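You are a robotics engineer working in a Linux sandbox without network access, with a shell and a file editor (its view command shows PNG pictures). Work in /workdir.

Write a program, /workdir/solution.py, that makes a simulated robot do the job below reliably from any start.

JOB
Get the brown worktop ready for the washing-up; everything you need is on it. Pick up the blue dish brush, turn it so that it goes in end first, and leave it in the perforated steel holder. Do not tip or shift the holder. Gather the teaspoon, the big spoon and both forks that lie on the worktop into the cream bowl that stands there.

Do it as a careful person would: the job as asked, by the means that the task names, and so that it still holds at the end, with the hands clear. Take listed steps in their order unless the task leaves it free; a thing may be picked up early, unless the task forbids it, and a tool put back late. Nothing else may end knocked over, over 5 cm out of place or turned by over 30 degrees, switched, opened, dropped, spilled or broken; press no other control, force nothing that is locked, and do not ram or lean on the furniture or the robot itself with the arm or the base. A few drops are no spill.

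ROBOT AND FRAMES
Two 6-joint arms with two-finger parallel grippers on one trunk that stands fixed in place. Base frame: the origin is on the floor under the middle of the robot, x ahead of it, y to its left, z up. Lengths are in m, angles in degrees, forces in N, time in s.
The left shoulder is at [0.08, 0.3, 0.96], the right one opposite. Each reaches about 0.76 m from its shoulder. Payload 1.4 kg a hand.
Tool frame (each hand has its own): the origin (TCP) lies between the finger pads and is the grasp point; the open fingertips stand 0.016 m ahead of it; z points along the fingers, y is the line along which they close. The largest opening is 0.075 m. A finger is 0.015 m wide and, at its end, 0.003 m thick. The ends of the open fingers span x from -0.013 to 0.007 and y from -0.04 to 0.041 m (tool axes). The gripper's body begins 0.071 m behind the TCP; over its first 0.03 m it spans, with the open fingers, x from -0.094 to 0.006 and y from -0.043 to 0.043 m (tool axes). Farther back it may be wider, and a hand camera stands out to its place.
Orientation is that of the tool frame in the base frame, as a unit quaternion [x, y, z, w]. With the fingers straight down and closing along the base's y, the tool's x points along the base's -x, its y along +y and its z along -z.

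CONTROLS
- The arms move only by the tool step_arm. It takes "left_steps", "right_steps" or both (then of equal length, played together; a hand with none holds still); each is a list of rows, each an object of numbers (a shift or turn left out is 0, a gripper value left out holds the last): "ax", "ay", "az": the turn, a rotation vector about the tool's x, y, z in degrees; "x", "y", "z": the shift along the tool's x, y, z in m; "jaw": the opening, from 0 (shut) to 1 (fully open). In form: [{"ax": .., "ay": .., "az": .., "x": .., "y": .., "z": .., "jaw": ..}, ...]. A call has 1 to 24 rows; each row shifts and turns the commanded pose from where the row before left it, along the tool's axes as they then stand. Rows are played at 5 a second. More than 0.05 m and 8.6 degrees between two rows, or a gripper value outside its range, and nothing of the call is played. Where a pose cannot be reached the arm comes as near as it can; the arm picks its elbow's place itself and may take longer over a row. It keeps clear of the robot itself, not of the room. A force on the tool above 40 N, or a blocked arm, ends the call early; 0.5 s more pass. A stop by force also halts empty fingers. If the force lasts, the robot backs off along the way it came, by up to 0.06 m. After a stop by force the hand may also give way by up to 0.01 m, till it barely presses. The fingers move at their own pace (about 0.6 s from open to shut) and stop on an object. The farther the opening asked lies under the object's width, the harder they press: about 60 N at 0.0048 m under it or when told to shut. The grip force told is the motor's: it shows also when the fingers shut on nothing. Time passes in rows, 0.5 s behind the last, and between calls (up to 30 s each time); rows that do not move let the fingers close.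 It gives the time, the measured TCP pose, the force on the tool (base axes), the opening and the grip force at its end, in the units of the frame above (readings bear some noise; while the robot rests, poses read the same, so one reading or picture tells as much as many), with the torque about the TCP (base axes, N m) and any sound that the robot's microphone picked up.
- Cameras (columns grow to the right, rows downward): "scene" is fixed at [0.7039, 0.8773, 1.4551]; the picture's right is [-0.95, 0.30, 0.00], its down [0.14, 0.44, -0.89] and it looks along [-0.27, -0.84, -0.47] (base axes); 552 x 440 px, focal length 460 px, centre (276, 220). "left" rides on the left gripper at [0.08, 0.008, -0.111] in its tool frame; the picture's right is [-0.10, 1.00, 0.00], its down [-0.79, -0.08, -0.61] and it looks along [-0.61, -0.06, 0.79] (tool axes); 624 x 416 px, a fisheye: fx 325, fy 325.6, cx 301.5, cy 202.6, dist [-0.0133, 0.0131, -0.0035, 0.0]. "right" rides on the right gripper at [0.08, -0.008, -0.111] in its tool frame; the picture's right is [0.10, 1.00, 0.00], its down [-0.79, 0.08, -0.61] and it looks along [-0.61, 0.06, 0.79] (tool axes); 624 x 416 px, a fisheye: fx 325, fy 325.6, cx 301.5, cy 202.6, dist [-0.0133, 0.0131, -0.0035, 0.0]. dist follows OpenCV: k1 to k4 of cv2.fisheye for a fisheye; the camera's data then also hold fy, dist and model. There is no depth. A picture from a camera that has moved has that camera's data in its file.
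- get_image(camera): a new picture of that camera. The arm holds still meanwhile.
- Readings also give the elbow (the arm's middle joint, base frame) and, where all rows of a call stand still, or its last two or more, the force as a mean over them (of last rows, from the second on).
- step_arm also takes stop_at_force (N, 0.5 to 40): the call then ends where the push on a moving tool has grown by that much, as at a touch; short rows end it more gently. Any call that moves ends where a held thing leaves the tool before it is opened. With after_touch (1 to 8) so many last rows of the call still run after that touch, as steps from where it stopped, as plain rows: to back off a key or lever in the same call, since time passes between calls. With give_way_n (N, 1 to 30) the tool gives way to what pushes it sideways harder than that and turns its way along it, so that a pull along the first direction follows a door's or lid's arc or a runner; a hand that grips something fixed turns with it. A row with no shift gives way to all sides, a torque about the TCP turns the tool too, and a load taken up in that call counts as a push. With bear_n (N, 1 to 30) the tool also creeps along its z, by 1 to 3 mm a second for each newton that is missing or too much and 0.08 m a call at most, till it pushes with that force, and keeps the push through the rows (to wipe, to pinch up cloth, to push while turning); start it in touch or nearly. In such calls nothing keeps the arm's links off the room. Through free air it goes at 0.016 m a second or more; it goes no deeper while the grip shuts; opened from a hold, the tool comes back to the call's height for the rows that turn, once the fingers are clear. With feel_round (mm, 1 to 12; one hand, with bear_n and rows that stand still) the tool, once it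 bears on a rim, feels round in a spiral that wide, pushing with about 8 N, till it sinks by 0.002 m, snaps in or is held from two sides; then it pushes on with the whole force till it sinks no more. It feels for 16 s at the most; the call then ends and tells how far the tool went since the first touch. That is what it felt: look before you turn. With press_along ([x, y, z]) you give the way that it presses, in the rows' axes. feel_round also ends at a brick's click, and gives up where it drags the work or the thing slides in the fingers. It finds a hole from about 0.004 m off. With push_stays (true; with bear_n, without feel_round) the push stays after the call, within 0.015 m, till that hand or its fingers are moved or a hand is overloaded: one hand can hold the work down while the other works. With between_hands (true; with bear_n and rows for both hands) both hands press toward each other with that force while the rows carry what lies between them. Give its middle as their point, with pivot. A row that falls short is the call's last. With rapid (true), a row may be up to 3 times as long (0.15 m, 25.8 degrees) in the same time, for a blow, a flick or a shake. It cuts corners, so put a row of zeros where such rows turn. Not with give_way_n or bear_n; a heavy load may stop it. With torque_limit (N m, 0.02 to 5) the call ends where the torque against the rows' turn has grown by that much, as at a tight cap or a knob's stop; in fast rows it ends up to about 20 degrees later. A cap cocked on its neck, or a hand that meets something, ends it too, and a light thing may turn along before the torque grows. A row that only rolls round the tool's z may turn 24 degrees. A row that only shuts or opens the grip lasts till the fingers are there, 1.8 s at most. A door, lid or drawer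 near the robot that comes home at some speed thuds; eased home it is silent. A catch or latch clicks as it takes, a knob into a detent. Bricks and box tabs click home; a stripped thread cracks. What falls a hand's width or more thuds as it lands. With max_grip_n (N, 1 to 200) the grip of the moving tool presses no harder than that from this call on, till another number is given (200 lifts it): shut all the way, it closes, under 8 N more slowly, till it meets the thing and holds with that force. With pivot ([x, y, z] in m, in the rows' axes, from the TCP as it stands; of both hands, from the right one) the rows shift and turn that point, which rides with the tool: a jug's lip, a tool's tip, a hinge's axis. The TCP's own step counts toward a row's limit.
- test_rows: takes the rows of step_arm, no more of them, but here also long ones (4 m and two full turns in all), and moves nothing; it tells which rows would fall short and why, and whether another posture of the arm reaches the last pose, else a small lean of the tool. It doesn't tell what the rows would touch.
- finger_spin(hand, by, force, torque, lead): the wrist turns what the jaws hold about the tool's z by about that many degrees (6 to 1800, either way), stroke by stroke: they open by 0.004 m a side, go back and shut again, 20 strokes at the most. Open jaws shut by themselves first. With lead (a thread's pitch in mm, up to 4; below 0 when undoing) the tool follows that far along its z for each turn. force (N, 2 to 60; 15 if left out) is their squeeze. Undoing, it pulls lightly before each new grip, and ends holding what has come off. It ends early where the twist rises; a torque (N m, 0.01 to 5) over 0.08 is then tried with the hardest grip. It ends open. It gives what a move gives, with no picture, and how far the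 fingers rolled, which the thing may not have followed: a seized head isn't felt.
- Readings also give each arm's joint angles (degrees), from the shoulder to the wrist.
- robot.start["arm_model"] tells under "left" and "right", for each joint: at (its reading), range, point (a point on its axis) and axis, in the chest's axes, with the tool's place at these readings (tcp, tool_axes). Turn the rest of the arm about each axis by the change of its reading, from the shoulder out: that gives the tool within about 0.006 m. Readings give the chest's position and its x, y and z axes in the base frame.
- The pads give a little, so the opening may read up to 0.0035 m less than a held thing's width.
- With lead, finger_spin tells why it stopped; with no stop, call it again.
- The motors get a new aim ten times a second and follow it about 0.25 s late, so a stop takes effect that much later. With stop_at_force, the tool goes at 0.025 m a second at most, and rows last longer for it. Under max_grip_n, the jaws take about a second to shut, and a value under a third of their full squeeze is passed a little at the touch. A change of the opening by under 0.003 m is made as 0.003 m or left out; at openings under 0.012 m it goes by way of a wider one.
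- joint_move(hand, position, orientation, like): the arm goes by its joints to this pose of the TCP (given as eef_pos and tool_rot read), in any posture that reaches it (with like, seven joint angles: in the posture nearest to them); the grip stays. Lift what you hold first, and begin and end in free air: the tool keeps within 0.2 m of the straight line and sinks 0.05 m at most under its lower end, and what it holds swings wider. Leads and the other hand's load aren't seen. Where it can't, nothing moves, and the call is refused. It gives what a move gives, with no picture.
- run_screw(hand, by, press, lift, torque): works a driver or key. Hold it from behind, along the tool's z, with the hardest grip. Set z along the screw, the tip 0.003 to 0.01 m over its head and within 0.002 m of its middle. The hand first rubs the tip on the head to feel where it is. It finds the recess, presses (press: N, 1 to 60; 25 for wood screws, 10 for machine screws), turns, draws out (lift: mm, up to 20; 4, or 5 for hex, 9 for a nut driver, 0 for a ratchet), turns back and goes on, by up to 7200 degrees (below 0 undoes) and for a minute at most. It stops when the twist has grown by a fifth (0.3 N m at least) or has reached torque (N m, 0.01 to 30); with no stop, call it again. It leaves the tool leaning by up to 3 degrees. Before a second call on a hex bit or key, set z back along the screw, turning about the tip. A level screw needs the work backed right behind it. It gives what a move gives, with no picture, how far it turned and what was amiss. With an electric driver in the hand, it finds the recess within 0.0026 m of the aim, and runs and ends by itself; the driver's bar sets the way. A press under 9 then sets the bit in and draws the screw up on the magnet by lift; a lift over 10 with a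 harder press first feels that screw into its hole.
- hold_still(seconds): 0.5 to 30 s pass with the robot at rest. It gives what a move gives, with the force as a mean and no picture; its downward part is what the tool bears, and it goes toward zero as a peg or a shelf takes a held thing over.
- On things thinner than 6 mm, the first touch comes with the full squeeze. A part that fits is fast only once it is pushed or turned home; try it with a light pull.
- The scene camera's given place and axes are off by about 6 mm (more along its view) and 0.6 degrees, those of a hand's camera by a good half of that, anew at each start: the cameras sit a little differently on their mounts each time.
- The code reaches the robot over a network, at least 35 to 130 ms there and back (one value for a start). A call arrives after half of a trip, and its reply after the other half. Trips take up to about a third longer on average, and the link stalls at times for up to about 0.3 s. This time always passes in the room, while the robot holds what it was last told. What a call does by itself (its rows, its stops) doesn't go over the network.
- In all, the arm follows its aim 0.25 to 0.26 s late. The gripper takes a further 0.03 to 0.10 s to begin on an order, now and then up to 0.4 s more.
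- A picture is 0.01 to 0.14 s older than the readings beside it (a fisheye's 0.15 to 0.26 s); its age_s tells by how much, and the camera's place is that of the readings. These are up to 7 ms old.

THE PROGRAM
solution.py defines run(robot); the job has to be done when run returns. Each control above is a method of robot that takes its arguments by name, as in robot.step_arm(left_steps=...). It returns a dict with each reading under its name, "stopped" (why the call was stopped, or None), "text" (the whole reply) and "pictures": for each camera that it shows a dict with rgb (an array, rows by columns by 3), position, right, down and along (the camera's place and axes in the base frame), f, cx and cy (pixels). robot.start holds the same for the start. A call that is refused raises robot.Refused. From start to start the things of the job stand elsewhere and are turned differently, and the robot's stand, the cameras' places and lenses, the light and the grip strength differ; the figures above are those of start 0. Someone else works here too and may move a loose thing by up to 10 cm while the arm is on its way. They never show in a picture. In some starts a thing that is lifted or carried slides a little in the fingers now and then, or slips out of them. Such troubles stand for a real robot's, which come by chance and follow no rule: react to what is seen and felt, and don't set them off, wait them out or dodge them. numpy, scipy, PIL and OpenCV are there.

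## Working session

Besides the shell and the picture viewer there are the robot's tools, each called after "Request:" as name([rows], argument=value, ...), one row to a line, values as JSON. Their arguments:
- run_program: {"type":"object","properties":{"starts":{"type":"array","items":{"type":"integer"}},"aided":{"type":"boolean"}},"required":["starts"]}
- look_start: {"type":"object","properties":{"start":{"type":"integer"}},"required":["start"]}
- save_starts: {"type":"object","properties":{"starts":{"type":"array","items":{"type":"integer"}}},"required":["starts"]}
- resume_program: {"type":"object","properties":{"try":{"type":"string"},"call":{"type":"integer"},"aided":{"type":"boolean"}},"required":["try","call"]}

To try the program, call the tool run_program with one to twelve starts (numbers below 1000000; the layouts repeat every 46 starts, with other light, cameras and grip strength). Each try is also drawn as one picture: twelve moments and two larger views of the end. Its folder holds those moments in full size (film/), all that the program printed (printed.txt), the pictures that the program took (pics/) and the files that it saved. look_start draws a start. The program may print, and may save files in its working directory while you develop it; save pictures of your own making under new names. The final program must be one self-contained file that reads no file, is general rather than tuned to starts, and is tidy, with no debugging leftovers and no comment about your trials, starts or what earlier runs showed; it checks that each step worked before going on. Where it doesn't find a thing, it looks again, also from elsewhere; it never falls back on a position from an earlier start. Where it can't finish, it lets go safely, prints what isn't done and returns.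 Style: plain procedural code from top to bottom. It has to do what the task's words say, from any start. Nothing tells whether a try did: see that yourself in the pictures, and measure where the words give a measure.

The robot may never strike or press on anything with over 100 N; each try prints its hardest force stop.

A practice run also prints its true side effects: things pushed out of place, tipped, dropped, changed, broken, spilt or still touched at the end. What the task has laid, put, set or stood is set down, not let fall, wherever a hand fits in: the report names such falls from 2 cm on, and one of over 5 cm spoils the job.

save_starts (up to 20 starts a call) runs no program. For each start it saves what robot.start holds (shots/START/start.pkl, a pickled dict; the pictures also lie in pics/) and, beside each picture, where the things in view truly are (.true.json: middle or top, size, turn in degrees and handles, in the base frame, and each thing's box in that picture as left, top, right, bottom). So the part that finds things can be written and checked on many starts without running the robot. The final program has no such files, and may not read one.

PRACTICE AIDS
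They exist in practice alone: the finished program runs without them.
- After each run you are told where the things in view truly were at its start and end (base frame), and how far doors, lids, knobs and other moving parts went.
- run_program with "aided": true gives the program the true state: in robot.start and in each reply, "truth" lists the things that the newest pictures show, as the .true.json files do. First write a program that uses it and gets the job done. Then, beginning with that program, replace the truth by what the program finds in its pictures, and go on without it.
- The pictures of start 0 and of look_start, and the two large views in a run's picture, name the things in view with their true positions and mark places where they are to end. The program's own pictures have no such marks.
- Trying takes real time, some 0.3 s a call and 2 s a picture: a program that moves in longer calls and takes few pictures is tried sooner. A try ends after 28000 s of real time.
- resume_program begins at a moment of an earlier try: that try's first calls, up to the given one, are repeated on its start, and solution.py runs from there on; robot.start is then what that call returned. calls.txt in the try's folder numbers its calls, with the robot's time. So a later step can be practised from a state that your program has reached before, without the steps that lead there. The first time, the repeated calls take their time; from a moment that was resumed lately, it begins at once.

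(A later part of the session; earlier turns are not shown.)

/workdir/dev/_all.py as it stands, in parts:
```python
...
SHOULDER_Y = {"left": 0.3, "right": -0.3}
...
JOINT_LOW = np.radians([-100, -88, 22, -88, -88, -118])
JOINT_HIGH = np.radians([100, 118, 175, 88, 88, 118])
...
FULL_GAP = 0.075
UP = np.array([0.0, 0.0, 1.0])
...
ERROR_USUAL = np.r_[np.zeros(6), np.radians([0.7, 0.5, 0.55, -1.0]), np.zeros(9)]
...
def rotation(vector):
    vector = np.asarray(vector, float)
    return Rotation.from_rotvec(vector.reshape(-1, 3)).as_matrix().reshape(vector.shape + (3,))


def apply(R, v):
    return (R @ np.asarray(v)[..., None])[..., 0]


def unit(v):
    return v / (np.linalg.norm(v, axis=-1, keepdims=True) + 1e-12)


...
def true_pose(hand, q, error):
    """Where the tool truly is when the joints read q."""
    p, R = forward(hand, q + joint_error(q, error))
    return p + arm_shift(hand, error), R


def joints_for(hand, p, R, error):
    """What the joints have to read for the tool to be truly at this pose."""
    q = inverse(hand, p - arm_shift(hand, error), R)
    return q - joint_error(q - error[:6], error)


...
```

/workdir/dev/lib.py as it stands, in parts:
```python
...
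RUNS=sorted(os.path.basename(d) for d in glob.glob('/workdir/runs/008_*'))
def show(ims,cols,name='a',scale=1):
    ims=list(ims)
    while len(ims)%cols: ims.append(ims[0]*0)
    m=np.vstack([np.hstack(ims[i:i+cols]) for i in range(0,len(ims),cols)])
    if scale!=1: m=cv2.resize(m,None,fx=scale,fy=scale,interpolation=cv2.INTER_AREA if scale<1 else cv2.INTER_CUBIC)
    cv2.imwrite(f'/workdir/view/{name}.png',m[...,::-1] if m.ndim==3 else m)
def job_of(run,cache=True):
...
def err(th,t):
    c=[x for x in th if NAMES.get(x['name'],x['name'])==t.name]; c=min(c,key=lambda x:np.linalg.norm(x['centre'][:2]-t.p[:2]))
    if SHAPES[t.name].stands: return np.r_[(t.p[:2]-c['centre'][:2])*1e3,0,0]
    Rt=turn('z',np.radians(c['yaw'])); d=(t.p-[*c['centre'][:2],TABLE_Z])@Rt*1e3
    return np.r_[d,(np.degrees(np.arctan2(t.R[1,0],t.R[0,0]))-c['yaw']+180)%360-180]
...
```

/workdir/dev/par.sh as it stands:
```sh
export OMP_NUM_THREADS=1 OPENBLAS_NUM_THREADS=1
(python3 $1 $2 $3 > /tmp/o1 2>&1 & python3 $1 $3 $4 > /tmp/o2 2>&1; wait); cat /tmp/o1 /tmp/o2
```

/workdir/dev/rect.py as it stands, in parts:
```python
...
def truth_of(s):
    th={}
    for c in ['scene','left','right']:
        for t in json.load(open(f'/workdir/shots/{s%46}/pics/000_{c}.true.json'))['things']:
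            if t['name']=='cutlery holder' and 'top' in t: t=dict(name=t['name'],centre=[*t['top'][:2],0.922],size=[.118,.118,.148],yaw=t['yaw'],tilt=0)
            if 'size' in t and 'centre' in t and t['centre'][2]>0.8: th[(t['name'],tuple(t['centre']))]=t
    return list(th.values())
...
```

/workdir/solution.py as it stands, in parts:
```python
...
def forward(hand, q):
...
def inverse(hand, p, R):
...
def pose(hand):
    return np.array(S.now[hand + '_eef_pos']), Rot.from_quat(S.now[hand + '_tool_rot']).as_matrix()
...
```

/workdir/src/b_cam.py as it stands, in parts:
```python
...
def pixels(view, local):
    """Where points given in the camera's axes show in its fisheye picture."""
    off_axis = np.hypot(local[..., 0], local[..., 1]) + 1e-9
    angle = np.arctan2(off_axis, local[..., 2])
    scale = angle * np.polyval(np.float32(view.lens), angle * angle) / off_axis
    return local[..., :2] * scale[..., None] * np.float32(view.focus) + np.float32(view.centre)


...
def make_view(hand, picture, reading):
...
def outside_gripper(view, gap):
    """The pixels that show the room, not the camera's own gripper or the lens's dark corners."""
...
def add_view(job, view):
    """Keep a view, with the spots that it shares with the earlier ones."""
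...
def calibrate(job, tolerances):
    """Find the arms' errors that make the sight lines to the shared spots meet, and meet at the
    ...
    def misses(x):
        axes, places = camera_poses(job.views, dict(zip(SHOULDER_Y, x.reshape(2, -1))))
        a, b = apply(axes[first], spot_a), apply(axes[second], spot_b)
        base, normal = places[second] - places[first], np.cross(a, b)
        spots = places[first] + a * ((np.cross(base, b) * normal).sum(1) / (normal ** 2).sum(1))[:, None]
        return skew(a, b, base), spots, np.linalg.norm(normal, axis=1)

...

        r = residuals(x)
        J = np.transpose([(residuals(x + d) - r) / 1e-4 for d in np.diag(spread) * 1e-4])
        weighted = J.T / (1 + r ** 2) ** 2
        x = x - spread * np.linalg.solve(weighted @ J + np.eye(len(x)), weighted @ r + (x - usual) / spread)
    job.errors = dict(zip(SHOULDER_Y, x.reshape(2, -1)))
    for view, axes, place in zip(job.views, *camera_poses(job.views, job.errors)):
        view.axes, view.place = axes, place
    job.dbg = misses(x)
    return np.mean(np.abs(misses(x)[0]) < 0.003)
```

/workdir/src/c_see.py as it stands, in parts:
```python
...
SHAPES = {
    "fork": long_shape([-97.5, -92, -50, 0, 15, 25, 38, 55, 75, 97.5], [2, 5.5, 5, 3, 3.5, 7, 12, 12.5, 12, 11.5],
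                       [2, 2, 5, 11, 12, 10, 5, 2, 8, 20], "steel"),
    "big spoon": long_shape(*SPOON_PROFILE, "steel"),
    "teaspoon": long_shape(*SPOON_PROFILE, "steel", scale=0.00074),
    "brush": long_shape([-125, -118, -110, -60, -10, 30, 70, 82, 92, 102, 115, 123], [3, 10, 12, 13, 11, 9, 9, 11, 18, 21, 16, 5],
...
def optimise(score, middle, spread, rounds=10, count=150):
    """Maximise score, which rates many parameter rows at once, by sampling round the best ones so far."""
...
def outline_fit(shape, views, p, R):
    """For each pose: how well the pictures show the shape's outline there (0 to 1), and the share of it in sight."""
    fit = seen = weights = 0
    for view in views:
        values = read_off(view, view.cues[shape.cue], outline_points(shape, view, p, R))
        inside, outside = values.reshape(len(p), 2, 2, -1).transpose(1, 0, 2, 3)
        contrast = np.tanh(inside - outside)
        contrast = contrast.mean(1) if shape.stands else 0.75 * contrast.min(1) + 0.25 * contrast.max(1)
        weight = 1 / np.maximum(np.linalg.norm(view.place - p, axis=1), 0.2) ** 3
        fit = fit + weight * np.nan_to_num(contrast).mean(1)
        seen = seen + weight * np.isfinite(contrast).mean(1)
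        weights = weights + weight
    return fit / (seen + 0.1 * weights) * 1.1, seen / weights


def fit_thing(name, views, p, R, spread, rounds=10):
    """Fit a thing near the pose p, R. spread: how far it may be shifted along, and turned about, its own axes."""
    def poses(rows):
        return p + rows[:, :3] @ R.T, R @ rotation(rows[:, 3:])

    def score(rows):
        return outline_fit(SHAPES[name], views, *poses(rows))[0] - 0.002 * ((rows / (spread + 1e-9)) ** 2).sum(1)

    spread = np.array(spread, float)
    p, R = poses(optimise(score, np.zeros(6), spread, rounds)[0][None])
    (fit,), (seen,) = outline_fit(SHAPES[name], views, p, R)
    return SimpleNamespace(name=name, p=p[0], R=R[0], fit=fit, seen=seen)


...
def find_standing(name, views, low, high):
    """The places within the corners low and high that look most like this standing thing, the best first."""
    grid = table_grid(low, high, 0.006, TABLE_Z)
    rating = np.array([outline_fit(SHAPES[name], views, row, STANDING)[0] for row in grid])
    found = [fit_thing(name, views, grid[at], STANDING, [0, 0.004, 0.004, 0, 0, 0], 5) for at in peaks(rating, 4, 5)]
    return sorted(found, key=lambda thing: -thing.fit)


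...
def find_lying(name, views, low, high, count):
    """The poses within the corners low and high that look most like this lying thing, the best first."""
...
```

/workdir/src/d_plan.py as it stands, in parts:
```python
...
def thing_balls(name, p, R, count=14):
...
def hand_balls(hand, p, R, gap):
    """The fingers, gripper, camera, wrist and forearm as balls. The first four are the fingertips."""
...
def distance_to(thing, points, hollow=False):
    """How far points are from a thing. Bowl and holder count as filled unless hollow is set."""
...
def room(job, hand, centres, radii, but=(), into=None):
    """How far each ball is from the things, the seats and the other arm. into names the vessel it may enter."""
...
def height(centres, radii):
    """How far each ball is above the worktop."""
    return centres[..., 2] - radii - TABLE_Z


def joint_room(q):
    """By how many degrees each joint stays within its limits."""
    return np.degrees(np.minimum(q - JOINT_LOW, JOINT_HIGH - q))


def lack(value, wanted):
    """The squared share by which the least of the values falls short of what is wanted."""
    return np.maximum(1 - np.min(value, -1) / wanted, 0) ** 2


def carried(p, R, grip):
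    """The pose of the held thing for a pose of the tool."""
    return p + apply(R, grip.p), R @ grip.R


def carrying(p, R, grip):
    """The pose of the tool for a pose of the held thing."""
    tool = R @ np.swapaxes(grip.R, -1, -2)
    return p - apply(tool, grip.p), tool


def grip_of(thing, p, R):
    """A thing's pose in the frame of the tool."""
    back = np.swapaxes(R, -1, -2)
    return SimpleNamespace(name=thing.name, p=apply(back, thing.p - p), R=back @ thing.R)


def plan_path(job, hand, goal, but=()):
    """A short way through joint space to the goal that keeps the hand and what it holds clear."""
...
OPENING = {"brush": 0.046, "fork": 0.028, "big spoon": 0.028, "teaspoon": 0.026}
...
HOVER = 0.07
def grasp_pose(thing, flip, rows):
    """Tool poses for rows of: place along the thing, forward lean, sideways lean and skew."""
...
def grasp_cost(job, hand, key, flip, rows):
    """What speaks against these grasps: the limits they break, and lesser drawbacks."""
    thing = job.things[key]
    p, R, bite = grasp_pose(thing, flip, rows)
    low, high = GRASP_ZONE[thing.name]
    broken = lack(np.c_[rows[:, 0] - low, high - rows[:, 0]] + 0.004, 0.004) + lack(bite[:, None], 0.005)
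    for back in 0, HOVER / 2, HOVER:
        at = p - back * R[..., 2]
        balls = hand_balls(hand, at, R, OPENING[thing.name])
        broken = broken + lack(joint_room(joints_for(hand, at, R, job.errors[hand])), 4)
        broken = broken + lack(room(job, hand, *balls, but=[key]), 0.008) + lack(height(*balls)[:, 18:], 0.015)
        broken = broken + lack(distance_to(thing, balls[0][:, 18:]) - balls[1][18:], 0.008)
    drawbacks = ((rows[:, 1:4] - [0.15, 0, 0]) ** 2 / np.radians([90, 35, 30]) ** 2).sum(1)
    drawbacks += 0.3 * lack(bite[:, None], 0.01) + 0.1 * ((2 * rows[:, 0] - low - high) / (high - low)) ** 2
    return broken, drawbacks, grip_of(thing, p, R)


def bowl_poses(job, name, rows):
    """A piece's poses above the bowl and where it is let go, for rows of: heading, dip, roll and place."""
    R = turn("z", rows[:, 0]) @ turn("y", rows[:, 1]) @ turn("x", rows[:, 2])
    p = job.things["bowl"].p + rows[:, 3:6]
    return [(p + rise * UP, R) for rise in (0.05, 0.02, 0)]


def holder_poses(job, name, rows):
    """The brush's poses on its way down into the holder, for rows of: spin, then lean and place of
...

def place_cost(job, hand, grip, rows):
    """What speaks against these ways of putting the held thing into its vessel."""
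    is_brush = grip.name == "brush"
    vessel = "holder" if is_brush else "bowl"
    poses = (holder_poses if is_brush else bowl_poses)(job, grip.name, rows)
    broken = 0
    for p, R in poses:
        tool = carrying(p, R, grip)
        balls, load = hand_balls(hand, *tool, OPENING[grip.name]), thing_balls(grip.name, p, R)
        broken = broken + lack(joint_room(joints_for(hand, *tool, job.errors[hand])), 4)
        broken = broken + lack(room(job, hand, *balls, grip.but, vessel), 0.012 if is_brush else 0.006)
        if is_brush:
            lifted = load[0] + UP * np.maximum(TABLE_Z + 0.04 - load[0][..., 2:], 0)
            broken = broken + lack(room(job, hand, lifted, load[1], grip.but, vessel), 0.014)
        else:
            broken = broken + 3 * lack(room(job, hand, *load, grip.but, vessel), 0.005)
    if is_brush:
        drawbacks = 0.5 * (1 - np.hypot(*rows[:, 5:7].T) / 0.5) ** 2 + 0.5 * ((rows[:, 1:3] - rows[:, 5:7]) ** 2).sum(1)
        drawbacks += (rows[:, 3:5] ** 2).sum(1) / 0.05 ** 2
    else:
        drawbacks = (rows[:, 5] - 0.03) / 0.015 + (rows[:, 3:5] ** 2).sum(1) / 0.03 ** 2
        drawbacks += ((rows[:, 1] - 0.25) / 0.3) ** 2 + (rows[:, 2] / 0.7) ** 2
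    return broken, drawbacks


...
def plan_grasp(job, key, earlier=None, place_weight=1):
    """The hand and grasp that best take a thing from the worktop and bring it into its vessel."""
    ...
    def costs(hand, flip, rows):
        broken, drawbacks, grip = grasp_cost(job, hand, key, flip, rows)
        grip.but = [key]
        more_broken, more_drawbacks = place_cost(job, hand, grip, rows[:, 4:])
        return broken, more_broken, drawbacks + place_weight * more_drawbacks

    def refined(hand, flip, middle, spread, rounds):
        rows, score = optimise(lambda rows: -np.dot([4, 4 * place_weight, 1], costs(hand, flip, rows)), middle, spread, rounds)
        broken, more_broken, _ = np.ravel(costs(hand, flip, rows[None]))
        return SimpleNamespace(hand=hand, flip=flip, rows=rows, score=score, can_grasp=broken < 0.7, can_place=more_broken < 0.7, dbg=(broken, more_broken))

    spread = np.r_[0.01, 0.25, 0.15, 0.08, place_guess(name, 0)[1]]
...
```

```bash
cd /workdir/src && python3 - <<'E'
s=open('d_plan.py').read()
s=s.replace('''        return SimpleNamespace(hand=hand, flip=flip, rows=rows, score=score, can_grasp=broken < 0.7, can_place=more_broken < 0.7, dbg=(broken, more_broken))
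''','''        return SimpleNamespace(hand=hand, flip=flip, rows=rows, score=score, grasp_lack=broken, place_lack=more_broken)
''')
s=s.replace('''def place_cost(job, hand, grip, rows):''','''def place_cost(job, hand, grip, rows, but=()):''').replace("grip.but, vessel","but, vessel")
s=s.replace('''        grip.but = [key]
        more_broken, more_drawbacks = place_cost(job, hand, grip, rows[:, 4:])''','''        more_broken, more_drawbacks = place_cost(job, hand, grip, rows[:, 4:], [key])''')
s=s.replace('''        broken = broken + lack(joint_room(joints_for(hand, *tool, job.errors[hand])), 4)
''','''        q = joints_for(hand, *tool, job.errors[hand])
        broken = broken + lack(joint_room(q), 4)
''')
s=s.replace('''    return broken, drawbacks


def place_guess''','''    return broken, drawbacks + 0.2 * lack(joint_room(q), 15) + 0.03 * (q[:, 4:] ** 2).sum(1)


def place_guess''')
s=s.replace("(rows[:, 3:5] ** 2).sum(1) / 0.03 ** 2","(rows[:, 3:5] ** 2).sum(1) / 0.035 ** 2")
s+='''def plan_place(job, hand, earlier, keep=False):
    """The best way to put the held thing into its vessel: near the earlier one, or, unless keep is set, any."""
    grip = job.grips[hand]

    def refined(middle, spread):
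        rows, score = optimise(lambda rows: -np.dot([4, 1], place_cost(job, hand, grip, rows)), middle, spread, 20)
        return SimpleNamespace(rows=rows, score=score, lack=place_cost(job, hand, grip, rows[None])[0][0])

    plans = [refined(earlier, 0.25 * np.array(place_guess(grip.name, 0)[1]))]
    if plans[0].lack > 0.3 and not keep:
        plans += [refined(*place_guess(grip.name, heading)) for heading in np.radians(np.arange(0, 360, 60))]
    return max(plans, key=lambda plan: plan.score)


def plan_view(job, hand, points, but=(), apart=(), along=None):
    """Joint angles from which this hand's camera sees the points well: from another side than the
    places in apart and, if given, looking roughly along a direction."""
    camera = [view for view in job.views if view.hand == hand][-1]
    free = np.uint8(np.pad(outside_gripper(camera, 0), 1))
    free = np.minimum(cv2.distanceTransform(free, cv2.DIST_L2, 3), 30) / 30
    middle, start = points.mean(0), joints(job, hand)

    def score(q):
        p, R = true_pose(hand, q, job.errors[hand])
        place = p + R @ camera.mount_place
        local = (points - place[:, None]) @ R @ camera.mount_axes
        shown = cv2.remap(free, np.float32(pixels(camera, local)), None, cv2.INTER_LINEAR).mean(1)
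        sight, balls = unit(middle - place), hand_balls(hand, p, R, 0)
        line = middle + np.linspace(0.25, 0.9, 8)[:, None] * (place - middle)[:, None]
        cost = 4 * (1 - shown) + 2 * (1 - unit(local.mean(1))[:, 2]) + 0.05 * ((q - start) ** 2).sum(1)
        cost += ((np.linalg.norm(middle - place, axis=1) - 0.27) / 0.15) ** 2 + 3 * lack(room(job, hand, line, 0, but), 0.03)
        cost += 20 * (lack(joint_room(q), 5) + lack(room(job, hand, *balls), 0.05) + lack(height(*balls), 0.08))
        cost += 20 * lack(np.linalg.norm(balls[0][:, :, None] - points, axis=-1).min(2) - balls[1], 0.08)
        cost += 2 * (1 + sight[:, 2]) ** 2 if along is None else 1.5 * (1 - np.abs(sight @ along))
        for other in apart:
            cost += 3 * np.maximum(1 - np.linalg.norm(sight - unit(middle - other), axis=1) / 0.5, 0) ** 2
        return -cost

    guesses = [start] + [mirrored(hand, angles) for angles in (SURVEY[0], SURVEY[1], SURVEY[6])]
    return max((optimise(score, guess, [0.25, 0.2, 0.3, 0.2, 0.3, 0.4], 10) for guess in guesses), key=lambda found: found[1])[0]


'''
open('d_plan.py','w').write(s)
s=open('c_see.py').read()
s=s.replace("contrast = contrast.mean(1) if shape.stands else 0.75 * contrast.min(1) + 0.25 * contrast.max(1)","contrast = 0.75 * contrast.min(1) + 0.25 * contrast.max(1)")
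s=s.replace('''def fit_thing(name, views, p, R, spread, rounds=10):''','''def fit_thing(name, views, p, R, spread, rounds=10):''')
s=s.replace("R=R[0], fit=fit, seen=seen)","R=R[0], fit=fit, seen=seen, held=False)")
open('c_see.py','w').write(s)
s=open('b_cam.py').read()
s=s.replace("    job.dbg = misses(x)\n","")
open('b_cam.py','w').write(s)
E
cat > e_move.py <<'E'
# ---------------------------------------------------------------- moving and looking

# Joint angles of the left arm for the look round and for waiting; the right arm mirrors them.
SURVEY = [[0, 3, 72, 83, 0, 0], [-10, 20, 55, 75, -45, -45], [-25, 30, 40, 70, -30, -100], [0, 20, 60, 75, -5, -90],
          [-25, -10, 105, 75, 10, 20], [0, 20, 65, 60, 20, 105], [-30, 15, 60, 75, 30, 110], [-45, -25, 105, 75, 40, 105]]
WAITING = [20, -12, 88, 80, 0, 0]


class Setback(Exception):
    """A step didn't work out."""


def mirrored(hand, angles):
    return np.radians(angles) * (1 if hand == "left" else np.array([-1, 1, 1, 1, -1, -1]))


def joints(job, hand):
    R = Rotation.from_quat(job.now[hand + "_tool_rot"]).as_matrix()
    return inverse(hand, np.array(job.now[hand + "_eef_pos"]), R)


def tool_pose(job, hand):
    return true_pose(hand, joints(job, hand), job.errors[hand])


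def play(job, hand, rows, **options):
    """Play rows of steps. Gives why they were stopped, or None."""
    for first in range(0, len(rows), 24):
        job.now = job.robot.step_arm(**{hand + "_steps": rows[first:first + 24]}, **options)
        if job.now["stopped"]:
            return job.now["stopped"]
    return None


def rows_through(job, hand, path, step):
    """Rows that lead from where the arm is through the joint angles of path, at most step long each."""
    path = np.vstack([joints(job, hand), path])
    fine = np.vstack([np.linspace(a, b, 10, endpoint=False) for a, b in zip(path, path[1:])] + [path[-1]])
    p, R = forward(hand, fine)
    turned = Rotation.from_matrix(np.swapaxes(R[:-1], 1, 2) @ R[1:]).magnitude()
    effort = np.r_[0, np.cumsum(np.maximum(np.linalg.norm(np.diff(p, axis=0), axis=1) / step, turned / min(8 * step, 0.12)))]
    marks = np.linspace(0, effort[-1], int(effort[-1]) + 2)
    p, R = forward(hand, np.transpose([np.interp(marks, effort, angles) for angles in fine.T]))
    back = np.swapaxes(R[:-1], 1, 2)
    steps = np.c_[apply(back, np.diff(p, axis=0)), Rotation.from_matrix(back @ R[1:]).as_rotvec(degrees=True)]
    return [dict(zip(("x", "y", "z", "ax", "ay", "az"), row)) for row in steps.tolist()]


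def follow(job, hand, path, step):
    stopped = play(job, hand, rows_through(job, hand, path, step))
    if stopped:
        raise Setback("the %s hand was stopped: %s" % (hand, stopped))
    if hand in job.grips and not is_holding(job, hand):
        raise Setback("the %s has slipped out" % job.grips[hand].name)


def settle(job, hand, goal, within=0.002):
    """Take out what the soft joints have fallen short by."""
    for _ in range(3):
        (p, R), (wanted_p, wanted_R) = forward(hand, joints(job, hand)), forward(hand, goal)
        miss = np.linalg.norm(p - wanted_p) + 0.05 * Rotation.from_matrix(R.T @ wanted_R).magnitude()
        print("      settle %.1f" % (miss * 1000), (p - wanted_p) * 1000)  # DBG
        if miss < within:
            return
        follow(job, hand, [goal], 0.01)
    if miss > 0.02:
        raise Setback("the %s hand doesn't get where it should" % hand)


def travel(job, hand, goal, but=()):
    follow(job, hand, plan_path(job, hand, goal, but)[1:], 0.02 if hand in job.grips else 0.035)


def slide(job, hand, p, R, step=0.008):
    """Move the tool in a straight line to a true pose. Gives the joint angles there."""
    start_p, start_R = tool_pose(job, hand)
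    t = np.linspace(0, 1, 6)[1:, None]
    turning = rotation(t * Rotation.from_matrix(start_R.T @ R).as_rotvec())
    path = joints_for(hand, start_p + t * (p - start_p), start_R @ turning, job.errors[hand])
    follow(job, hand, np.clip(path, JOINT_LOW, JOINT_HIGH), step)
    return path[-1]


def set_gap(job, hand, gap):
    play(job, hand, [{"jaw": float(np.clip(gap / FULL_GAP, 0, 1))}])


def is_holding(job, hand):
    least, most = (0.008, 0.03) if job.grips[hand].name == "brush" else (0.0012, 0.016)
    return least < job.now[hand + "_finger_gap"] < most


def wait_aside(job, hand):
    if np.abs(joints(job, hand) - mirrored(hand, WAITING)).max() > 0.1:
        travel(job, hand, mirrored(hand, WAITING))


def look(job, hand):
    job.now = job.robot.hold_still(seconds=0.5)
    view = make_view(hand, job.robot.get_image(camera=hand)["pictures"][hand], job.now)
    add_view(job, view)
    return view


def look_at(job, hand, points, count, but=(), along=None):
    """Views of the points from so many sides."""
    views = []
    if job.now[hand + "_finger_gap"] > 0.005:
        set_gap(job, hand, 0)
    for _ in range(count):
        travel(job, hand, plan_view(job, hand, points, but, [view.place for view in views], along))
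        views.append(look(job, hand))
    return views


def first_look_round(job):
    """Raise both hands well over the things, take pictures from many postures and find the arms' errors."""
    for hand in SHOULDER_Y:
        add_view(job, make_view(hand, job.now["pictures"][hand], job.now))
    for hand in SHOULDER_Y:
        p, R = tool_pose(job, hand)
        slide(job, hand, p + 0.09 * UP, R, 0.02)
        set_gap(job, hand, 0)
        follow(job, hand, [mirrored(hand, SURVEY[0])], 0.035)
    for hand in SHOULDER_Y:
        for angles in SURVEY:
            follow(job, hand, [mirrored(hand, angles)], 0.035)
            look(job, hand)
        follow(job, hand, [mirrored(hand, SURVEY[0]), mirrored(hand, WAITING)], 0.035)
    calibrate(job, [0.05, 0.03, 0.02, 0.01, 0.01, 0.005, 0.005, 0.003, 0.003, 0.002, 0.002, 0.002])


E
cat > f_job.py <<'E'
# ---------------------------------------------------------------- keeping track of the things

TABLE_LOW, TABLE_HIGH = np.array([0.32, -0.58]), np.array([0.8, 0.64])
CUTLERY = {"teaspoon": "teaspoon", "big spoon": "big spoon", "first fork": "fork", "second fork": "fork"}
LEAST_FIT = 0.3


def overlap(a, b):
    """Whether two finds claim the same place."""
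    if SHAPES[a.name].stands and SHAPES[b.name].stands:
        return np.linalg.norm(a.p - b.p) < SHAPES[a.name].radius + SHAPES[b.name].radius - 0.01
    if SHAPES[a.name].stands:
        a, b = b, a
    return np.mean(distance_to(b, thing_balls(a.name, a.p, a.R)[0]) < 0.008) > 0.3


def find_all(job, views):
    for name in "bowl", "holder", "brush", "salt shaker":
        found = find_standing(name, views, TABLE_LOW, TABLE_HIGH) if SHAPES[name].stands else find_lying(name, views, TABLE_LOW, TABLE_HIGH, 2)
        found = [thing for thing in found if not any(overlap(thing, other) for other in job.things.values())]
        job.things[name] = found[0]
    options = {name: [thing for thing in find_lying(name, views, TABLE_LOW, TABLE_HIGH, 8)
                      if not any(overlap(thing, other) for other in job.things.values())] for name in set(CUTLERY.values())}
    import itertools
    sets = [c for c in itertools.product(*[options[name] for name in CUTLERY.values()]) if not any(overlap(a, b) for a, b in itertools.combinations(c, 2))]
    job.things.update(zip(CUTLERY, max(sets, key=lambda c: sum(t.fit for t in c))))
    for k, t in job.things.items(): report(job, k, t)  # DBG


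def update_place(job, key, views):
    """Bring a thing's place up to date with new views, looking round it if it has been moved.
    Gives by how far it has changed, or None if it doesn't show."""
    old = job.things[key]
    stands = SHAPES[old.name].stands
    new = fit_thing(old.name, views, old.p, old.R, [0, 0.005, 0.005, 0, 0, 0] if stands else [0.005, 0.004, 0.0005, 0, 0.01, 0.03])
    if new.fit < 0.4:
        low, high = old.p[:2] - 0.13, old.p[:2] + 0.13
        found = find_standing(old.name, views, low, high) if stands else find_lying(old.name, views, low, high, 4)
        found = [thing for thing in found if thing.fit > max(new.fit + 0.1, 0.4)
                 and not any(overlap(thing, other) for k, other in job.things.items() if k != key and not other.held)]
        new = found[0] if found else new
    report(job, key, new)  # DBG
    if new.fit < LEAST_FIT or new.seen < 0.4:
        return None
    job.things[key] = new
    return np.linalg.norm(new.p - old.p) + 0.1 * np.linalg.norm(new.R[:, 0] - old.R[:, 0])


# ---------------------------------------------------------------- the job

def pick_up(job, key):
    """Grasp a thing and lift it off the worktop. Gives the plan that it went by."""
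    for _ in range(4):
        plan = plan_grasp(job, key)
        print("   plan", key, plan.hand, plan.flip, plan.rows, round(plan.grasp_lack, 2), round(plan.place_lack, 2))  # DBG
        hand, name = plan.hand, job.things[key].name
        wait_aside(job, "left" if hand == "right" else "right")
        set_gap(job, hand, OPENING[name])
        for back in HOVER, 0.03:
            (p,), (R,), _ = grasp_pose(job.things[key], plan.flip, plan.rows[None])
            goal = joints_for(hand, p - back * R[:, 2], R, job.errors[hand])
            travel(job, hand, goal)
            settle(job, hand, goal, 0.005)
            moved = update_place(job, key, [look(job, hand)])
            if moved is None:
                raise Setback("the %s doesn't show where it was" % key)
            if moved > 0.02:
                break
            plan = plan_grasp(job, key, plan)
        else:
            break
    else:
        raise Setback("the %s doesn't stay in its place" % key)
    (p,), (R,), _ = grasp_pose(job.things[key], plan.flip, plan.rows[None])
    settle(job, hand, slide(job, hand, p - 0.015 * R[:, 2], R))
    goal = slide(job, hand, p, R, 0.004)
    print("   at grasp", (tool_pose(job, hand)[0] - p) * 1000, job.now[hand + "_contact_force"])  # DBG
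    set_gap(job, hand, 0)
    job.grips[hand] = grip_of(job.things[key], *tool_pose(job, hand))
    job.grips[hand].p[1] = 0
    job.things[key].held = True
    print("   gap", job.now[hand + "_finger_gap"], job.now[hand + "_grasp_force"], job.now[hand + "_contact_force"])  # DBG
    if not is_holding(job, hand):
        raise Setback("the fingers missed the %s" % key)
    slide(job, hand, p + 0.03 * UP - 0.01 * R[:, 2], R)
    report_held(job, hand)  # DBG
    return plan


def let_go(job, hand, key, gap):
    """Open the fingers and draw the hand back."""
    thing = job.things[key]
    p, R = tool_pose(job, hand)
    thing.p, thing.R = carried(p, R, job.grips.pop(hand))
    thing.held = False
    set_gap(job, hand, gap)
    slide(job, hand, p - 0.06 * R[:, 2] + 0.015 * UP, R)


def measure_brush(job, hand, views):
    """Find how the brush sits in the fingers, from the other hand's views."""
    p, R = tool_pose(job, hand)
    grip = job.grips[hand]

    def poses(rows):
        turned = rotation(rows[:, 3:])
        return p + (apply(turned, grip.p) + rows[:, :3]) @ R.T, R @ turned @ grip.R

    def score(rows):
        return outline_fit(SHAPES["brush"], views, *poses(rows))[0] - 0.002 * ((rows / spread) ** 2).sum(1)

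    spread = np.array([0.012, 0.004, 0.006, 0.04, 0.15, 0.04])
    rows, fit = optimise(score, np.zeros(6), spread, 12, 300)
    print("   brush in hand", rows[:3] * 1000, np.degrees(rows[3:]), round(fit, 2))  # DBG
    if fit > LEAST_FIT:
        (at,), (axes,) = poses(rows[None])
        job.grips[hand] = grip_of(SimpleNamespace(name="brush", p=at, R=axes), p, R)
    report_held(job, hand)  # DBG
    return fit > LEAST_FIT


def stand_brush_in_holder(job):
    plan = pick_up(job, "brush")
    hand, other = plan.hand, "left" if plan.hand == "right" else "right"
    place = plan_place(job, hand, plan.rows[4:])

    def way_down():
        poses = [carrying(p[0], R[0], job.grips[hand]) for p, R in holder_poses(job, "brush", place.rows[None])]
        return [joints_for(hand, p, R, job.errors[hand]) for p, R in poses]

    travel(job, hand, way_down()[0])
    p, R = tool_pose(job, hand)
    points = thing_balls("brush", *carried(p, R, job.grips[hand]))[0]
    points = np.vstack([points, job.things["holder"].p + [[0, 0, 0.15], [0, 0, 0.05]]])
    views = look_at(job, other, points, 2, ["holder"], R[:, 1])
    measure_brush(job, hand, views)
    update_place(job, "holder", views)
    place = plan_place(job, hand, place.rows)
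    print("   place", place.rows, round(place.lack, 2))  # DBG
    path = way_down()
    travel(job, hand, path[0])
    settle(job, hand, path[0], 0.003)
    follow(job, hand, path[1:], 0.008)
    settle(job, hand, path[-1], 0.003)
    look(job, other); report_held(job, hand)  # DBG
    let_go(job, hand, "brush", 0.06)
    look(job, other); report(job, "brush", job.things["brush"])  # DBG
    job.things["brush"] = true_thing(job, "brush")  # DBG


def lay_in_bowl(job, key):
    plan = pick_up(job, key)
    hand = plan.hand
    place = plan_place(job, hand, plan.rows[4:])

    def way_down():
        poses = [carrying(p[0], R[0], job.grips[hand]) for p, R in bowl_poses(job, key, place.rows[None])]
        return [joints_for(hand, p, R, job.errors[hand]) for p, R in poses]

    travel(job, hand, way_down()[0])
    update_place(job, "bowl", [look(job, hand)])
    report_held(job, hand)  # DBG
    place = plan_place(job, hand, place.rows)
    print("   place", place.rows, round(place.lack, 2))  # DBG
    path = way_down()
    travel(job, hand, path[0])
    follow(job, hand, path[1:2], 0.008)
    settle(job, hand, path[1], 0.003)
    follow(job, hand, path[2:], 0.004)
    look(job, hand); report_held(job, hand)  # DBG
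    let_go(job, hand, key, 0.02)
    look(job, hand); report(job, key, job.things[key])  # DBG
    job.things[key] = true_thing(job, key)  # DBG


def run(robot):
    job = SimpleNamespace(robot=robot, now=robot.start, views=[], matches=[], things={}, grips={},
                          errors={hand: ERROR_USUAL for hand in SHOULDER_Y})
    DEV.job = job  # DBG
    first_look_round(job)
    find_all(job, job.views)
    stand_brush_in_holder(job)
    for key in CUTLERY:
        lay_in_bowl(job, key)
    for hand in SHOULDER_Y:
        wait_aside(job, hand)
E
cat > ../dev/wrap.py <<'E'


# ================= development wrapper
import pickle, traceback, time
np.set_printoptions(precision=2, suppress=True, linewidth=170)
DEV = SimpleNamespace(log=[], truth=[], job=None, n=0)
TRUE_NAMES = {'dish brush': 'brush', 'cutlery holder': 'holder', 'spoon': 'big spoon'}
class Spy:
    def __init__(s, r):
        s.r, s.start = r, r.start; s.Refused = r.Refused; DEV.truth = r.start.get('truth') or []
        DEV.log.append(('start', {}, s.pack(r.start)))
    def pack(s, r):
        r = dict(r); r['pictures'] = {c: dict(p, rgb=cv2.imencode('.png', p['rgb'])[1]) for c, p in (r.get('pictures') or {}).items()}; return r
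    def __getattr__(s, n):
        def call(**k):
            r = getattr(s.r, n)(**k); DEV.n += 1
            if r.get('truth') and n == 'get_image': DEV.truth = r['truth']
            if r.get('stopped'): print('   STOP call', DEV.n, r['stopped'])
            if 'sound' in (r.get('text') or '').lower() or 'heard' in (r.get('text') or '').lower(): print('   SOUND call', DEV.n, [l for l in r['text'].split('\n') if 'sound' in l.lower() or 'heard' in l.lower()])
            DEV.log.append((n, k, s.pack(r))); return r
        return call
def _near(t):
    c = [x for x in DEV.truth if TRUE_NAMES.get(x['name'], x['name']) == t.name]
    return min(c, key=lambda x: np.linalg.norm(np.array(x.get('centre', x.get('top'))[:2]) - t.p[:2])) if c else None
MID = {'brush': .0195, 'fork': .011, 'big spoon': .009, 'teaspoon': .007}
def report(job, key, t):
    c = _near(t); s = '   [%d] %-12s fit %.2f seen %.2f' % (DEV.n, key, getattr(t, 'fit', 0), getattr(t, 'seen', 0))
    if SHAPES[t.name].stands:
        s += ' at %s' % (t.p[:2] * 1e3).round() + ('' if c is None else ' err %s' % ((t.p[:2] - c.get('centre', c.get('top'))[:2]) * 1e3).round())
    else:
        m = t.p + t.R[:, 2] * MID[t.name]; yaw = np.degrees(np.arctan2(t.R[1, 0], t.R[0, 0]))
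        s += ' at %s yaw %.0f tilt %.0f' % ((m * 1e3).round(), yaw, np.degrees(np.arccos(np.clip(t.R[2, 2], -1, 1))))
        if c is not None: s += ' err %s true yaw %s tilt %s' % (((m - c['centre']) * 1e3).round(), c.get('yaw'), c.get('tilt'))
    print(s)
def report_held(job, hand):
    g = job.grips[hand]; p, R = carried(*tool_pose(job, hand), g); report(job, 'held ' + g.name, SimpleNamespace(name=g.name, p=p, R=R))
def true_thing(job, key):
    t = job.things[key]; c = _near(t); print('     ', c)
    return t
_run = run
def run(robot):
    t = time.time()
    try: _run(Spy(robot))
    except Exception: print(traceback.format_exc()[-1500:])
    print('calls', DEV.n, 'real %.0f s' % (time.time() - t), 'cpu %.0f' % time.process_time())
    pickle.dump(DEV.log, open('calls.pkl', 'wb'))
    if DEV.job is not None: pickle.dump(dict(errors=DEV.job.errors, things=DEV.job.things), open('state.pkl', 'wb'))
E
cat > ../dev/build.py <<'E'
import glob, sys
s=''.join(open(f).read() for f in sorted(glob.glob('/workdir/src/*.py')))
if 'final' in sys.argv: s=''.join(l for l in s.splitlines(True) if '# DBG' not in l)
else: s+=open('/workdir/dev/wrap.py').read()
open('/workdir/solution.py','w').write(s); compile(s,'solution.py','exec'); print(len(s.splitlines()),'lines')
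E
cd ../dev; python3 build.py; rm -f ../runs/*/job.pkl; cat > t_find2.py <<'E'
from lib import *
report=lambda *a:None
for run in RUNS[int(sys.argv[1]):int(sys.argv[2])]:
    job=job_of(run); job.things={}; th=truth_of(int(run.split('start')[1])); find_all(job,job.views)
    print(run[4:],' '.join(f"{k[:5]} {f.fit:.2f}/{np.linalg.norm(err(th,f)[:2]):.0f}" for k,f in job.things.items()))
E
sh par.sh t_find2.py 0 6 12
```

```text
1073 lines
Traceback (most recent call last):
  File "/workdir/dev/t_find2.py", line 4, in <module>
    job=job_of(run); job.things={}; th=truth_of(int(run.split('start')[1])); find_all(job,job.views)
                                                                             ~~~~~~~~^^^^^^^^^^^^^^^
  File "/workdir/dev/_all.py", line 867, in find_all
    for k, t in job.things.items(): report(job, k, t)  # DBG
                                    ^^^^^^
NameError: name 'report' is not defined. Did you mean: 'repr'?
Traceback (most recent call last):
  File "/workdir/dev/t_find2.py", line 4, in <module>
    job=job_of(run); job.things={}; th=truth_of(int(run.split('start')[1])); find_all(job,job.views)
                                                                             ~~~~~~~~^^^^^^^^^^^^^^^
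  File "/workdir/dev/_all.py", line 867, in find_all
    for k, t in job.things.items(): report(job, k, t)  # DBG
                                    ^^^^^^
NameError: name 'report' is not defined. Did you mean: 'repr'?
```

```bash
cd /workdir/dev; echo 'report=report_held=lambda *a:None' >> lib.py; sh par.sh t_find2.py 0 6 12
```

```text
start46 bowl 0.76/6 holde 0.50/5 brush 0.66/7 salt  0.65/4 teasp 0.63/3 big s 0.67/5 first 0.72/2 secon 0.68/4
start47 bowl 0.78/3 holde 0.32/6 brush 0.80/7 salt  0.56/5 teasp 0.68/4 big s 0.60/2 first 0.69/4 secon 0.64/2
start49 bowl 0.63/10 holde 0.60/8 brush 0.80/2 salt  0.57/8 teasp 0.61/6 big s 0.68/7 first 0.58/3 secon 0.43/4
start54 bowl 0.46/7 holde 0.45/4 brush 0.79/5 salt  0.62/4 teasp 0.65/3 big s 0.64/3 first 0.71/5 secon 0.66/5
start55 bowl 0.73/8 holde 0.56/7 brush 0.82/7 salt  0.63/9 teasp 0.68/6 big s 0.67/6 first 0.57/9 secon 0.48/7
start58 bowl 0.78/7 holde 0.60/6 brush 0.81/7 salt  0.70/4 teasp 0.55/1 big s 0.72/3 first 0.71/4 secon 0.67/3
start59 bowl 0.65/7 holde 0.59/6 brush 0.75/8 salt  0.62/2 teasp 0.69/4 big s 0.73/5 first 0.72/4 secon 0.57/5
start64 bowl 0.25/8 holde 0.61/5 brush 0.75/5 salt  0.63/8 teasp 0.52/1 big s 0.61/3 first 0.65/4 secon 0.54/3
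start68 bowl 0.76/6 holde 0.52/5 brush 0.77/2 salt  0.50/4 teasp 0.75/4 big s 0.57/4 first 0.69/6 secon 0.55/5
start69 bowl 0.78/6 holde 0.57/3 brush 0.70/3 salt  0.64/5 teasp 0.61/0 big s 0.63/1 first 0.73/5 secon 0.52/4
start76 bowl 0.78/6 holde 0.53/2 brush 0.75/4 salt  0.63/5 teasp 0.70/2 big s 0.43/2 first 0.73/4 secon 0.65/6
start77 bowl 0.80/4 holde 0.57/4 brush 0.76/6 salt  0.73/2 teasp 0.67/4 big s 0.68/3 first 0.68/1 secon 0.46/2
```

Request:
run_program(starts=[1,3], aided=true)

```text
start 1: the program ran to its end; ended at 170 s after 98 calls; force stops 0; side effects: none; picture: runs/009_start1/film.png
truly, at the start (base frame, m): dish brush middle [0.5, -0.21, 0.868], turned 0.0 degrees; cutlery holder top [0.691, -0.043, 0.852], turned -111.0 degrees; teaspoon middle [0.431, -0.026, 0.855], turned -105.0 degrees; bowl top [0.435, 0.15, 0.863], turned -92.0 degrees; spoon middle [0.433, -0.142, 0.857], turned -2.0 degrees; fork middle [0.519, 0.281, 0.859], turned -8.0 degrees; fork middle [0.476, 0.407, 0.859], turned -156.0 degrees; bowl middle [0.435, 0.15, 0.879], turned -92.0 degrees; sliding worktop middle [0.547, 0.04, 0.837], slid to 0.0 (shut 0.0, open 0.305); salt shaker middle [0.64, 0.497, 0.892], turned -90.0 degrees; bowl middle [0.468, 0.179, 0.6], turned -90.0 degrees; bowl middle [0.468, 0.161, 0.6], turned -91.0 degrees; plate middle [0.5, 0.1, 0.58], turned -90.0 degrees; plate middle [0.5, 0.09, 0.58], turned -90.0 degrees; cutlery holder middle [0.691, -0.043, 0.922], turned -111.0 degrees; cutlery drawer middle [0.54, 0.474, 0.564], slid to 0.0 (shut 0.0, open 0.3)
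truly, at the end (base frame, m): dish brush middle [0.7, -0.07, 0.955], turned -87.0 degrees; cutlery holder top [0.691, -0.043, 0.852], turned -111.0 degrees; teaspoon middle [0.431, -0.026, 0.855], turned -105.0 degrees; bowl top [0.435, 0.15, 0.863], turned -92.0 degrees; spoon middle [0.433, -0.142, 0.857], turned -2.0 degrees; fork middle [0.519, 0.281, 0.859], turned -8.0 degrees; fork middle [0.476, 0.407, 0.859], turned -156.0 degrees; sliding worktop middle [0.547, 0.04, 0.837], slid to 0.0 (shut 0.0, open 0.305); bowl middle [0.435, 0.15, 0.879], turned -92.0 degrees; cutlery holder middle [0.691, -0.043, 0.922], turned -111.0 degrees; plate middle [0.5, 0.071, 0.581], turned -90.0 degrees; plate middle [0.5, 0.081, 0.58], turned -90.0 degrees; bowl middle [0.468, 0.161, 0.6], turned -91.0 degrees; plate middle [0.5, 0.09, 0.58], turned -90.0 degrees; breakfast board middle [0.51, 0.03, 0.571], turned -90.0 degrees; plate middle [0.5, 0.1, 0.58], turned -90.0 degrees
truly, parts that move: sliding worktop slides from 0 (shut) to 305 (open) mm: 0 at the start, 0 to 0 on the way, 0 at the end; cutlery drawer slides from 0 (shut) to 300 (open) mm: 0 at the start, 0 to 0 on the way, 0 at the end; passenger headrest slides from 0 (shut) to 60 (open) mm: -0 at the start, -0 to -0 on the way, -0 at the end; narrow seat headrest slides from 0 (shut) to 60 (open) mm: -0 at the start, -0 to -0 on the way, -0 at the end
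ilt 0
   plan brush right 0 [ 0.06  0.18  0.    0.    0.23 -0.19 -0.39 -0.    0.   -0.17 -0.42  0.01  0.03] 0.0 0.0
      settle 7.3 [ 1.85 -3.21  5.06]
      settle 3.5 [2.55 0.09 1.26]
   [63] brush        fit 0.84 seen 0.56 at [ 498. -210.  867.] yaw 0 tilt 1 err [-2. -0. -1.] true yaw 0.0 tilt 0
      settle 13.2 [-5.52  0.19 -9.87]
      settle 1.9 [ 0.98  0.69 -1.17]
   [67] brush        fit 0.84 seen 0.56 at [ 492. -212.  867.] yaw 0 tilt 2 err [-8. -2. -1.] true yaw 0.0 tilt 0
      settle 3.3 [-1.99  0.74 -1.93]
      settle 4.3 [ 0.81 -0.66  3.77]
      settle 1.9 [-0.89  0.54 -1.33]
   at grasp [ 2.46  0.43 10.77] [-3.3, 0.9, -0.1]
   gap 0.017 60.1 [-0.3, -0.4, 1.6]
   [73] held brush   fit 0.00 seen 0.00 at [ 487. -213.  896.] yaw 1 tilt 0 err [-13.  -3.  28.] true yaw 0.0 tilt 0
   brush in hand [-6.52 -0.62  5.72] [ 0.72  1.9  -0.27] 0.56
   [80] held brush   fit 0.00 seen 0.00 at [ 678.  -98. 1122.] yaw -83 tilt 93 err [ 3. -2. -5.] true yaw -83.0 tilt 93
   [80] holder       fit 0.11 seen 0.90 at [689. -39.] err [-2.  4.]
   place [ 0.28 -0.06 -0.43  0.    0.   -0.07 -0.44  0.    0.03] 0.0
      settle 11.3 [-6.28  0.79  8.11]
      settle 4.0 [ 1.22  0.49 -3.29]
      settle 3.3 [ 1.02  0.39 -2.79]
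      settle 14.3 [ 6.35 -2.45 11.75]
      settle 0.7 [ 0.05 -0.05 -0.35]
   [88] held brush   fit 0.00 seen 0.00 at [687. -61. 972.] yaw -81 tilt 93 err [ 2. -1. -6.] true yaw -81.0 tilt 93
   [92] brush        fit 0.84 seen 0.56 at [687. -61. 972.] yaw -81 tilt 93 err [-13.   9.  17.] true yaw -87.0 tilt 48
      {'name': 'dish brush', 'centre': [0.7, -0.07, 0.955], 'size': [0.25, 0.05, 0.039], 'yaw': -87.0, 'tilt': 48, 'foot_top_z': [0.848, 1.063], 'handles': [[0.698, -0.03, 0.903]]}
   plan teaspoon left 0 [-0.01  0.33  0.   -0.05 -0.2   0.2   0.02 -0.01  0.    0.04] 0.0 0.0
      settle 10.1 [ 0.42  3.1  -8.75]
      settle 2.5 [-0.58  0.7  -1.95]
   [98] teaspoon     fit 0.23 seen 0.69 at [428. -32. 856.] yaw -105 tilt 0 err [-3. -6.  1.] true yaw -105.0 tilt 0
Traceback (most recent call last):
  File "solution.py", line 1069, in run
    try: _run(Spy(robot))
         ~~~~^^^^^^^^^^^^
  File "solution.py", line 1024, in run
    lay_in_bowl(job, key)
    ~~~~~~~~~~~^^^^^^^^^^
  File "solution.py", line 992, in lay_in_bowl
    plan = pick_up(job, key)
  File "solution.py", line 906, in pick_up
    raise Setback("the %s doesn't show where it was" % key)
<run_path>.Setback: the teaspoon doesn't show where it was

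calls 98 real 200 s cpu 36

start 3: the program ran to its end; ended at 249 s after 158 calls; force stops 0; side effects: none; picture: runs/009_start3/film.png
truly, at the start (base frame, m): dish brush middle [0.496, -0.436, 0.868], turned 171.0 degrees; teaspoon middle [0.452, -0.193, 0.855], turned -16.0 degrees; bowl top [0.518, -0.035, 0.863], turned 113.0 degrees; spoon middle [0.52, -0.335, 0.857], turned 0.0 degrees; fork middle [0.659, 0.105, 0.859], turned 180.0 degrees; fork middle [0.471, 0.276, 0.859], turned 12.0 degrees; cutlery holder middle [0.62, -0.24, 0.922], turned -90.0 degrees; sliding worktop middle [0.597, -0.16, 0.837], slid to 0.0 (shut 0.0, open 0.305); salt shaker middle [0.69, 0.296, 0.892], turned -90.0 degrees; bowl middle [0.518, -0.035, 0.879], turned 113.0 degrees; cutlery drawer middle [0.59, 0.274, 0.564], slid to 0.0 (shut 0.0, open 0.3); breakfast board middle [0.56, -0.17, 0.571], turned -90.0 degrees
truly, at the end (base frame, m): dish brush middle [0.593, -0.231, 0.955], turned 143.0 degrees; teaspoon middle [0.525, -0.029, 0.892], turned -30.0 degrees; bowl top [0.519, -0.036, 0.863], turned 113.0 degrees; spoon middle [0.55, -0.025, 0.904], turned 23.0 degrees; fork middle [0.659, 0.105, 0.859], turned 180.0 degrees; fork middle [0.48, 0.267, 0.859], turned 18.0 degrees; salt shaker middle [0.69, 0.296, 0.892], turned -90.0 degrees; bowl middle [0.519, -0.036, 0.879], turned 113.0 degrees; white caddy middle [0.537, 0.335, 0.575], turned -69.0 degrees; cutlery drawer middle [0.59, 0.274, 0.564], slid to 0.0 (shut 0.0, open 0.3); cutlery holder middle [0.619, -0.24, 0.922], turned -90.0 degrees; bowl middle [0.518, -0.021, 0.6], turned -90.0 degrees; bowl middle [0.518, -0.039, 0.6], turned -91.0 degrees
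truly, parts that move: sliding worktop slides from 0 (shut) to 305 (open) mm: 0 at the start, 0 to 0 on the way, 0 at the end; cutlery drawer slides from 0 (shut) to 300 (open) mm: 0 at the start, 0 to 0 on the way, 0 at the end; narrow seat headrest slides from 0 (shut) to 60 (open) mm: -0 at the start, -0 to -0 on the way, -0 at the end; passenger headrest slides from 0 (shut) to 60 (open) mm: -0 at the start, -0 to -0 on the way, -0 at the end; plate drawer slides from 0 (shut) to 300 (open) mm: 0 at the start, 0 to 0 on the way, 0 at the end
0.45  0.    0.06  0.35  0.01  0.28  0.   -0.06  0.06] 0.01 0.03
      settle 8.8 [ 0.8  -4.88  5.87]
      settle 2.5 [-0.   -0.48 -2.33]
   [121] big spoon    fit 0.88 seen 0.61 at [ 518. -335.  851.] yaw 1 tilt 1 err [-2. -0. -6.] true yaw 0.0 tilt 0
      settle 1.7 [0.89 0.31 0.14]
   [124] big spoon    fit 0.76 seen 0.64 at [ 517. -336.  851.] yaw 1 tilt 0 err [-3. -1. -6.] true yaw 0.0 tilt 0
      settle 4.9 [-3.45  1.72 -2.53]
      settle 1.4 [ 0.45  1.02 -0.33]
   at grasp [-3.64 -0.02 -0.64] [-5.2, 0.7, 0.8]
   gap 0.0053 58.9 [-5.3, 0.1, 0.2]
   [129] held big spoon fit 0.00 seen 0.00 at [ 514. -333.  877.] yaw 1 tilt 1 err [-6.  2. 20.] true yaw 0.0 tilt 0
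   [133] bowl         fit 0.53 seen 0.11 at [455.  92.] err [-64. 128.]
   [133] held big spoon fit 0.00 seen 0.00 at [538. -29. 983.] yaw 23 tilt 4 err [-3. -2. -5.] true yaw 16.0 tilt 4
   place [0.45 0.06 0.07 0.   0.   0.06] 0.0
      settle 1.3 [-0.02  0.83  0.73]
   [138] held big spoon fit 0.00 seen 0.00 at [536. -28. 920.] yaw 26 tilt 5 err [-3. -5. -3.] true yaw 20.0 tilt 5
   [142] big spoon    fit 0.76 seen 0.64 at [536. -28. 920.] yaw 26 tilt 5 err [-14.  -3.  16.] true yaw 23.0 tilt 21
      {'name': 'spoon', 'centre': [0.55, -0.025, 0.904], 'size': [0.189, 0.039, 0.018], 'yaw': 23.0, 'tilt': 21, 'foot_top_z': [0.868, 0.941], 'handles': [[0.527, -0.035, 0.897]]}
   plan first fork left 0 [ 0.01 -0.13 -0.22 -0.    0.76  0.09 -0.79  0.11  0.02  0.06] 0.0 0.03
      settle 8.4 [5.4  3.52 2.41]
      settle 6.2 [ 5.1  -0.08  0.41]
      settle 6.4 [-1.2  -0.98 -5.69]
   [150] first fork   fit 0.85 seen 0.61 at [481. 276. 857.] yaw 12 tilt 1 err [10. -0. -2.] true yaw 12.0 tilt 0
      settle 21.2 [-17.22  -1.22   4.52]
      settle 1.7 [-1.22 -0.22 -0.68]
   [154] first fork   fit 0.75 seen 0.53 at [476. 277. 857.] yaw 13 tilt 0 err [ 5.  1. -2.] true yaw 12.0 tilt 0
      settle 10.6 [-1.46 -1.17 -9.21]
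      settle 1.5 [-1.06 -0.37 -0.31]
   at grasp [1.28 1.94 4.39] [4.6, 1.0, -0.2]
   gap 0.0 45.5 [2.3, 0.6, 1.6]
Traceback (most recent call last):
  File "solution.py", line 1069, in run
    try: _run(Spy(robot))
         ~~~~^^^^^^^^^^^^
  File "solution.py", line 1024, in run
    lay_in_bowl(job, key)
    ~~~~~~~~~~~^^^^^^^^^^
  File "solution.py", line 992, in lay_in_bowl
    plan = pick_up(job, key)
  File "solution.py", line 924, in pick_up
    raise Setback("the fingers missed the %s" % key)
<run_path>.Setback: the fingers missed the first fork

calls 158 real 313 s cpu 50
```

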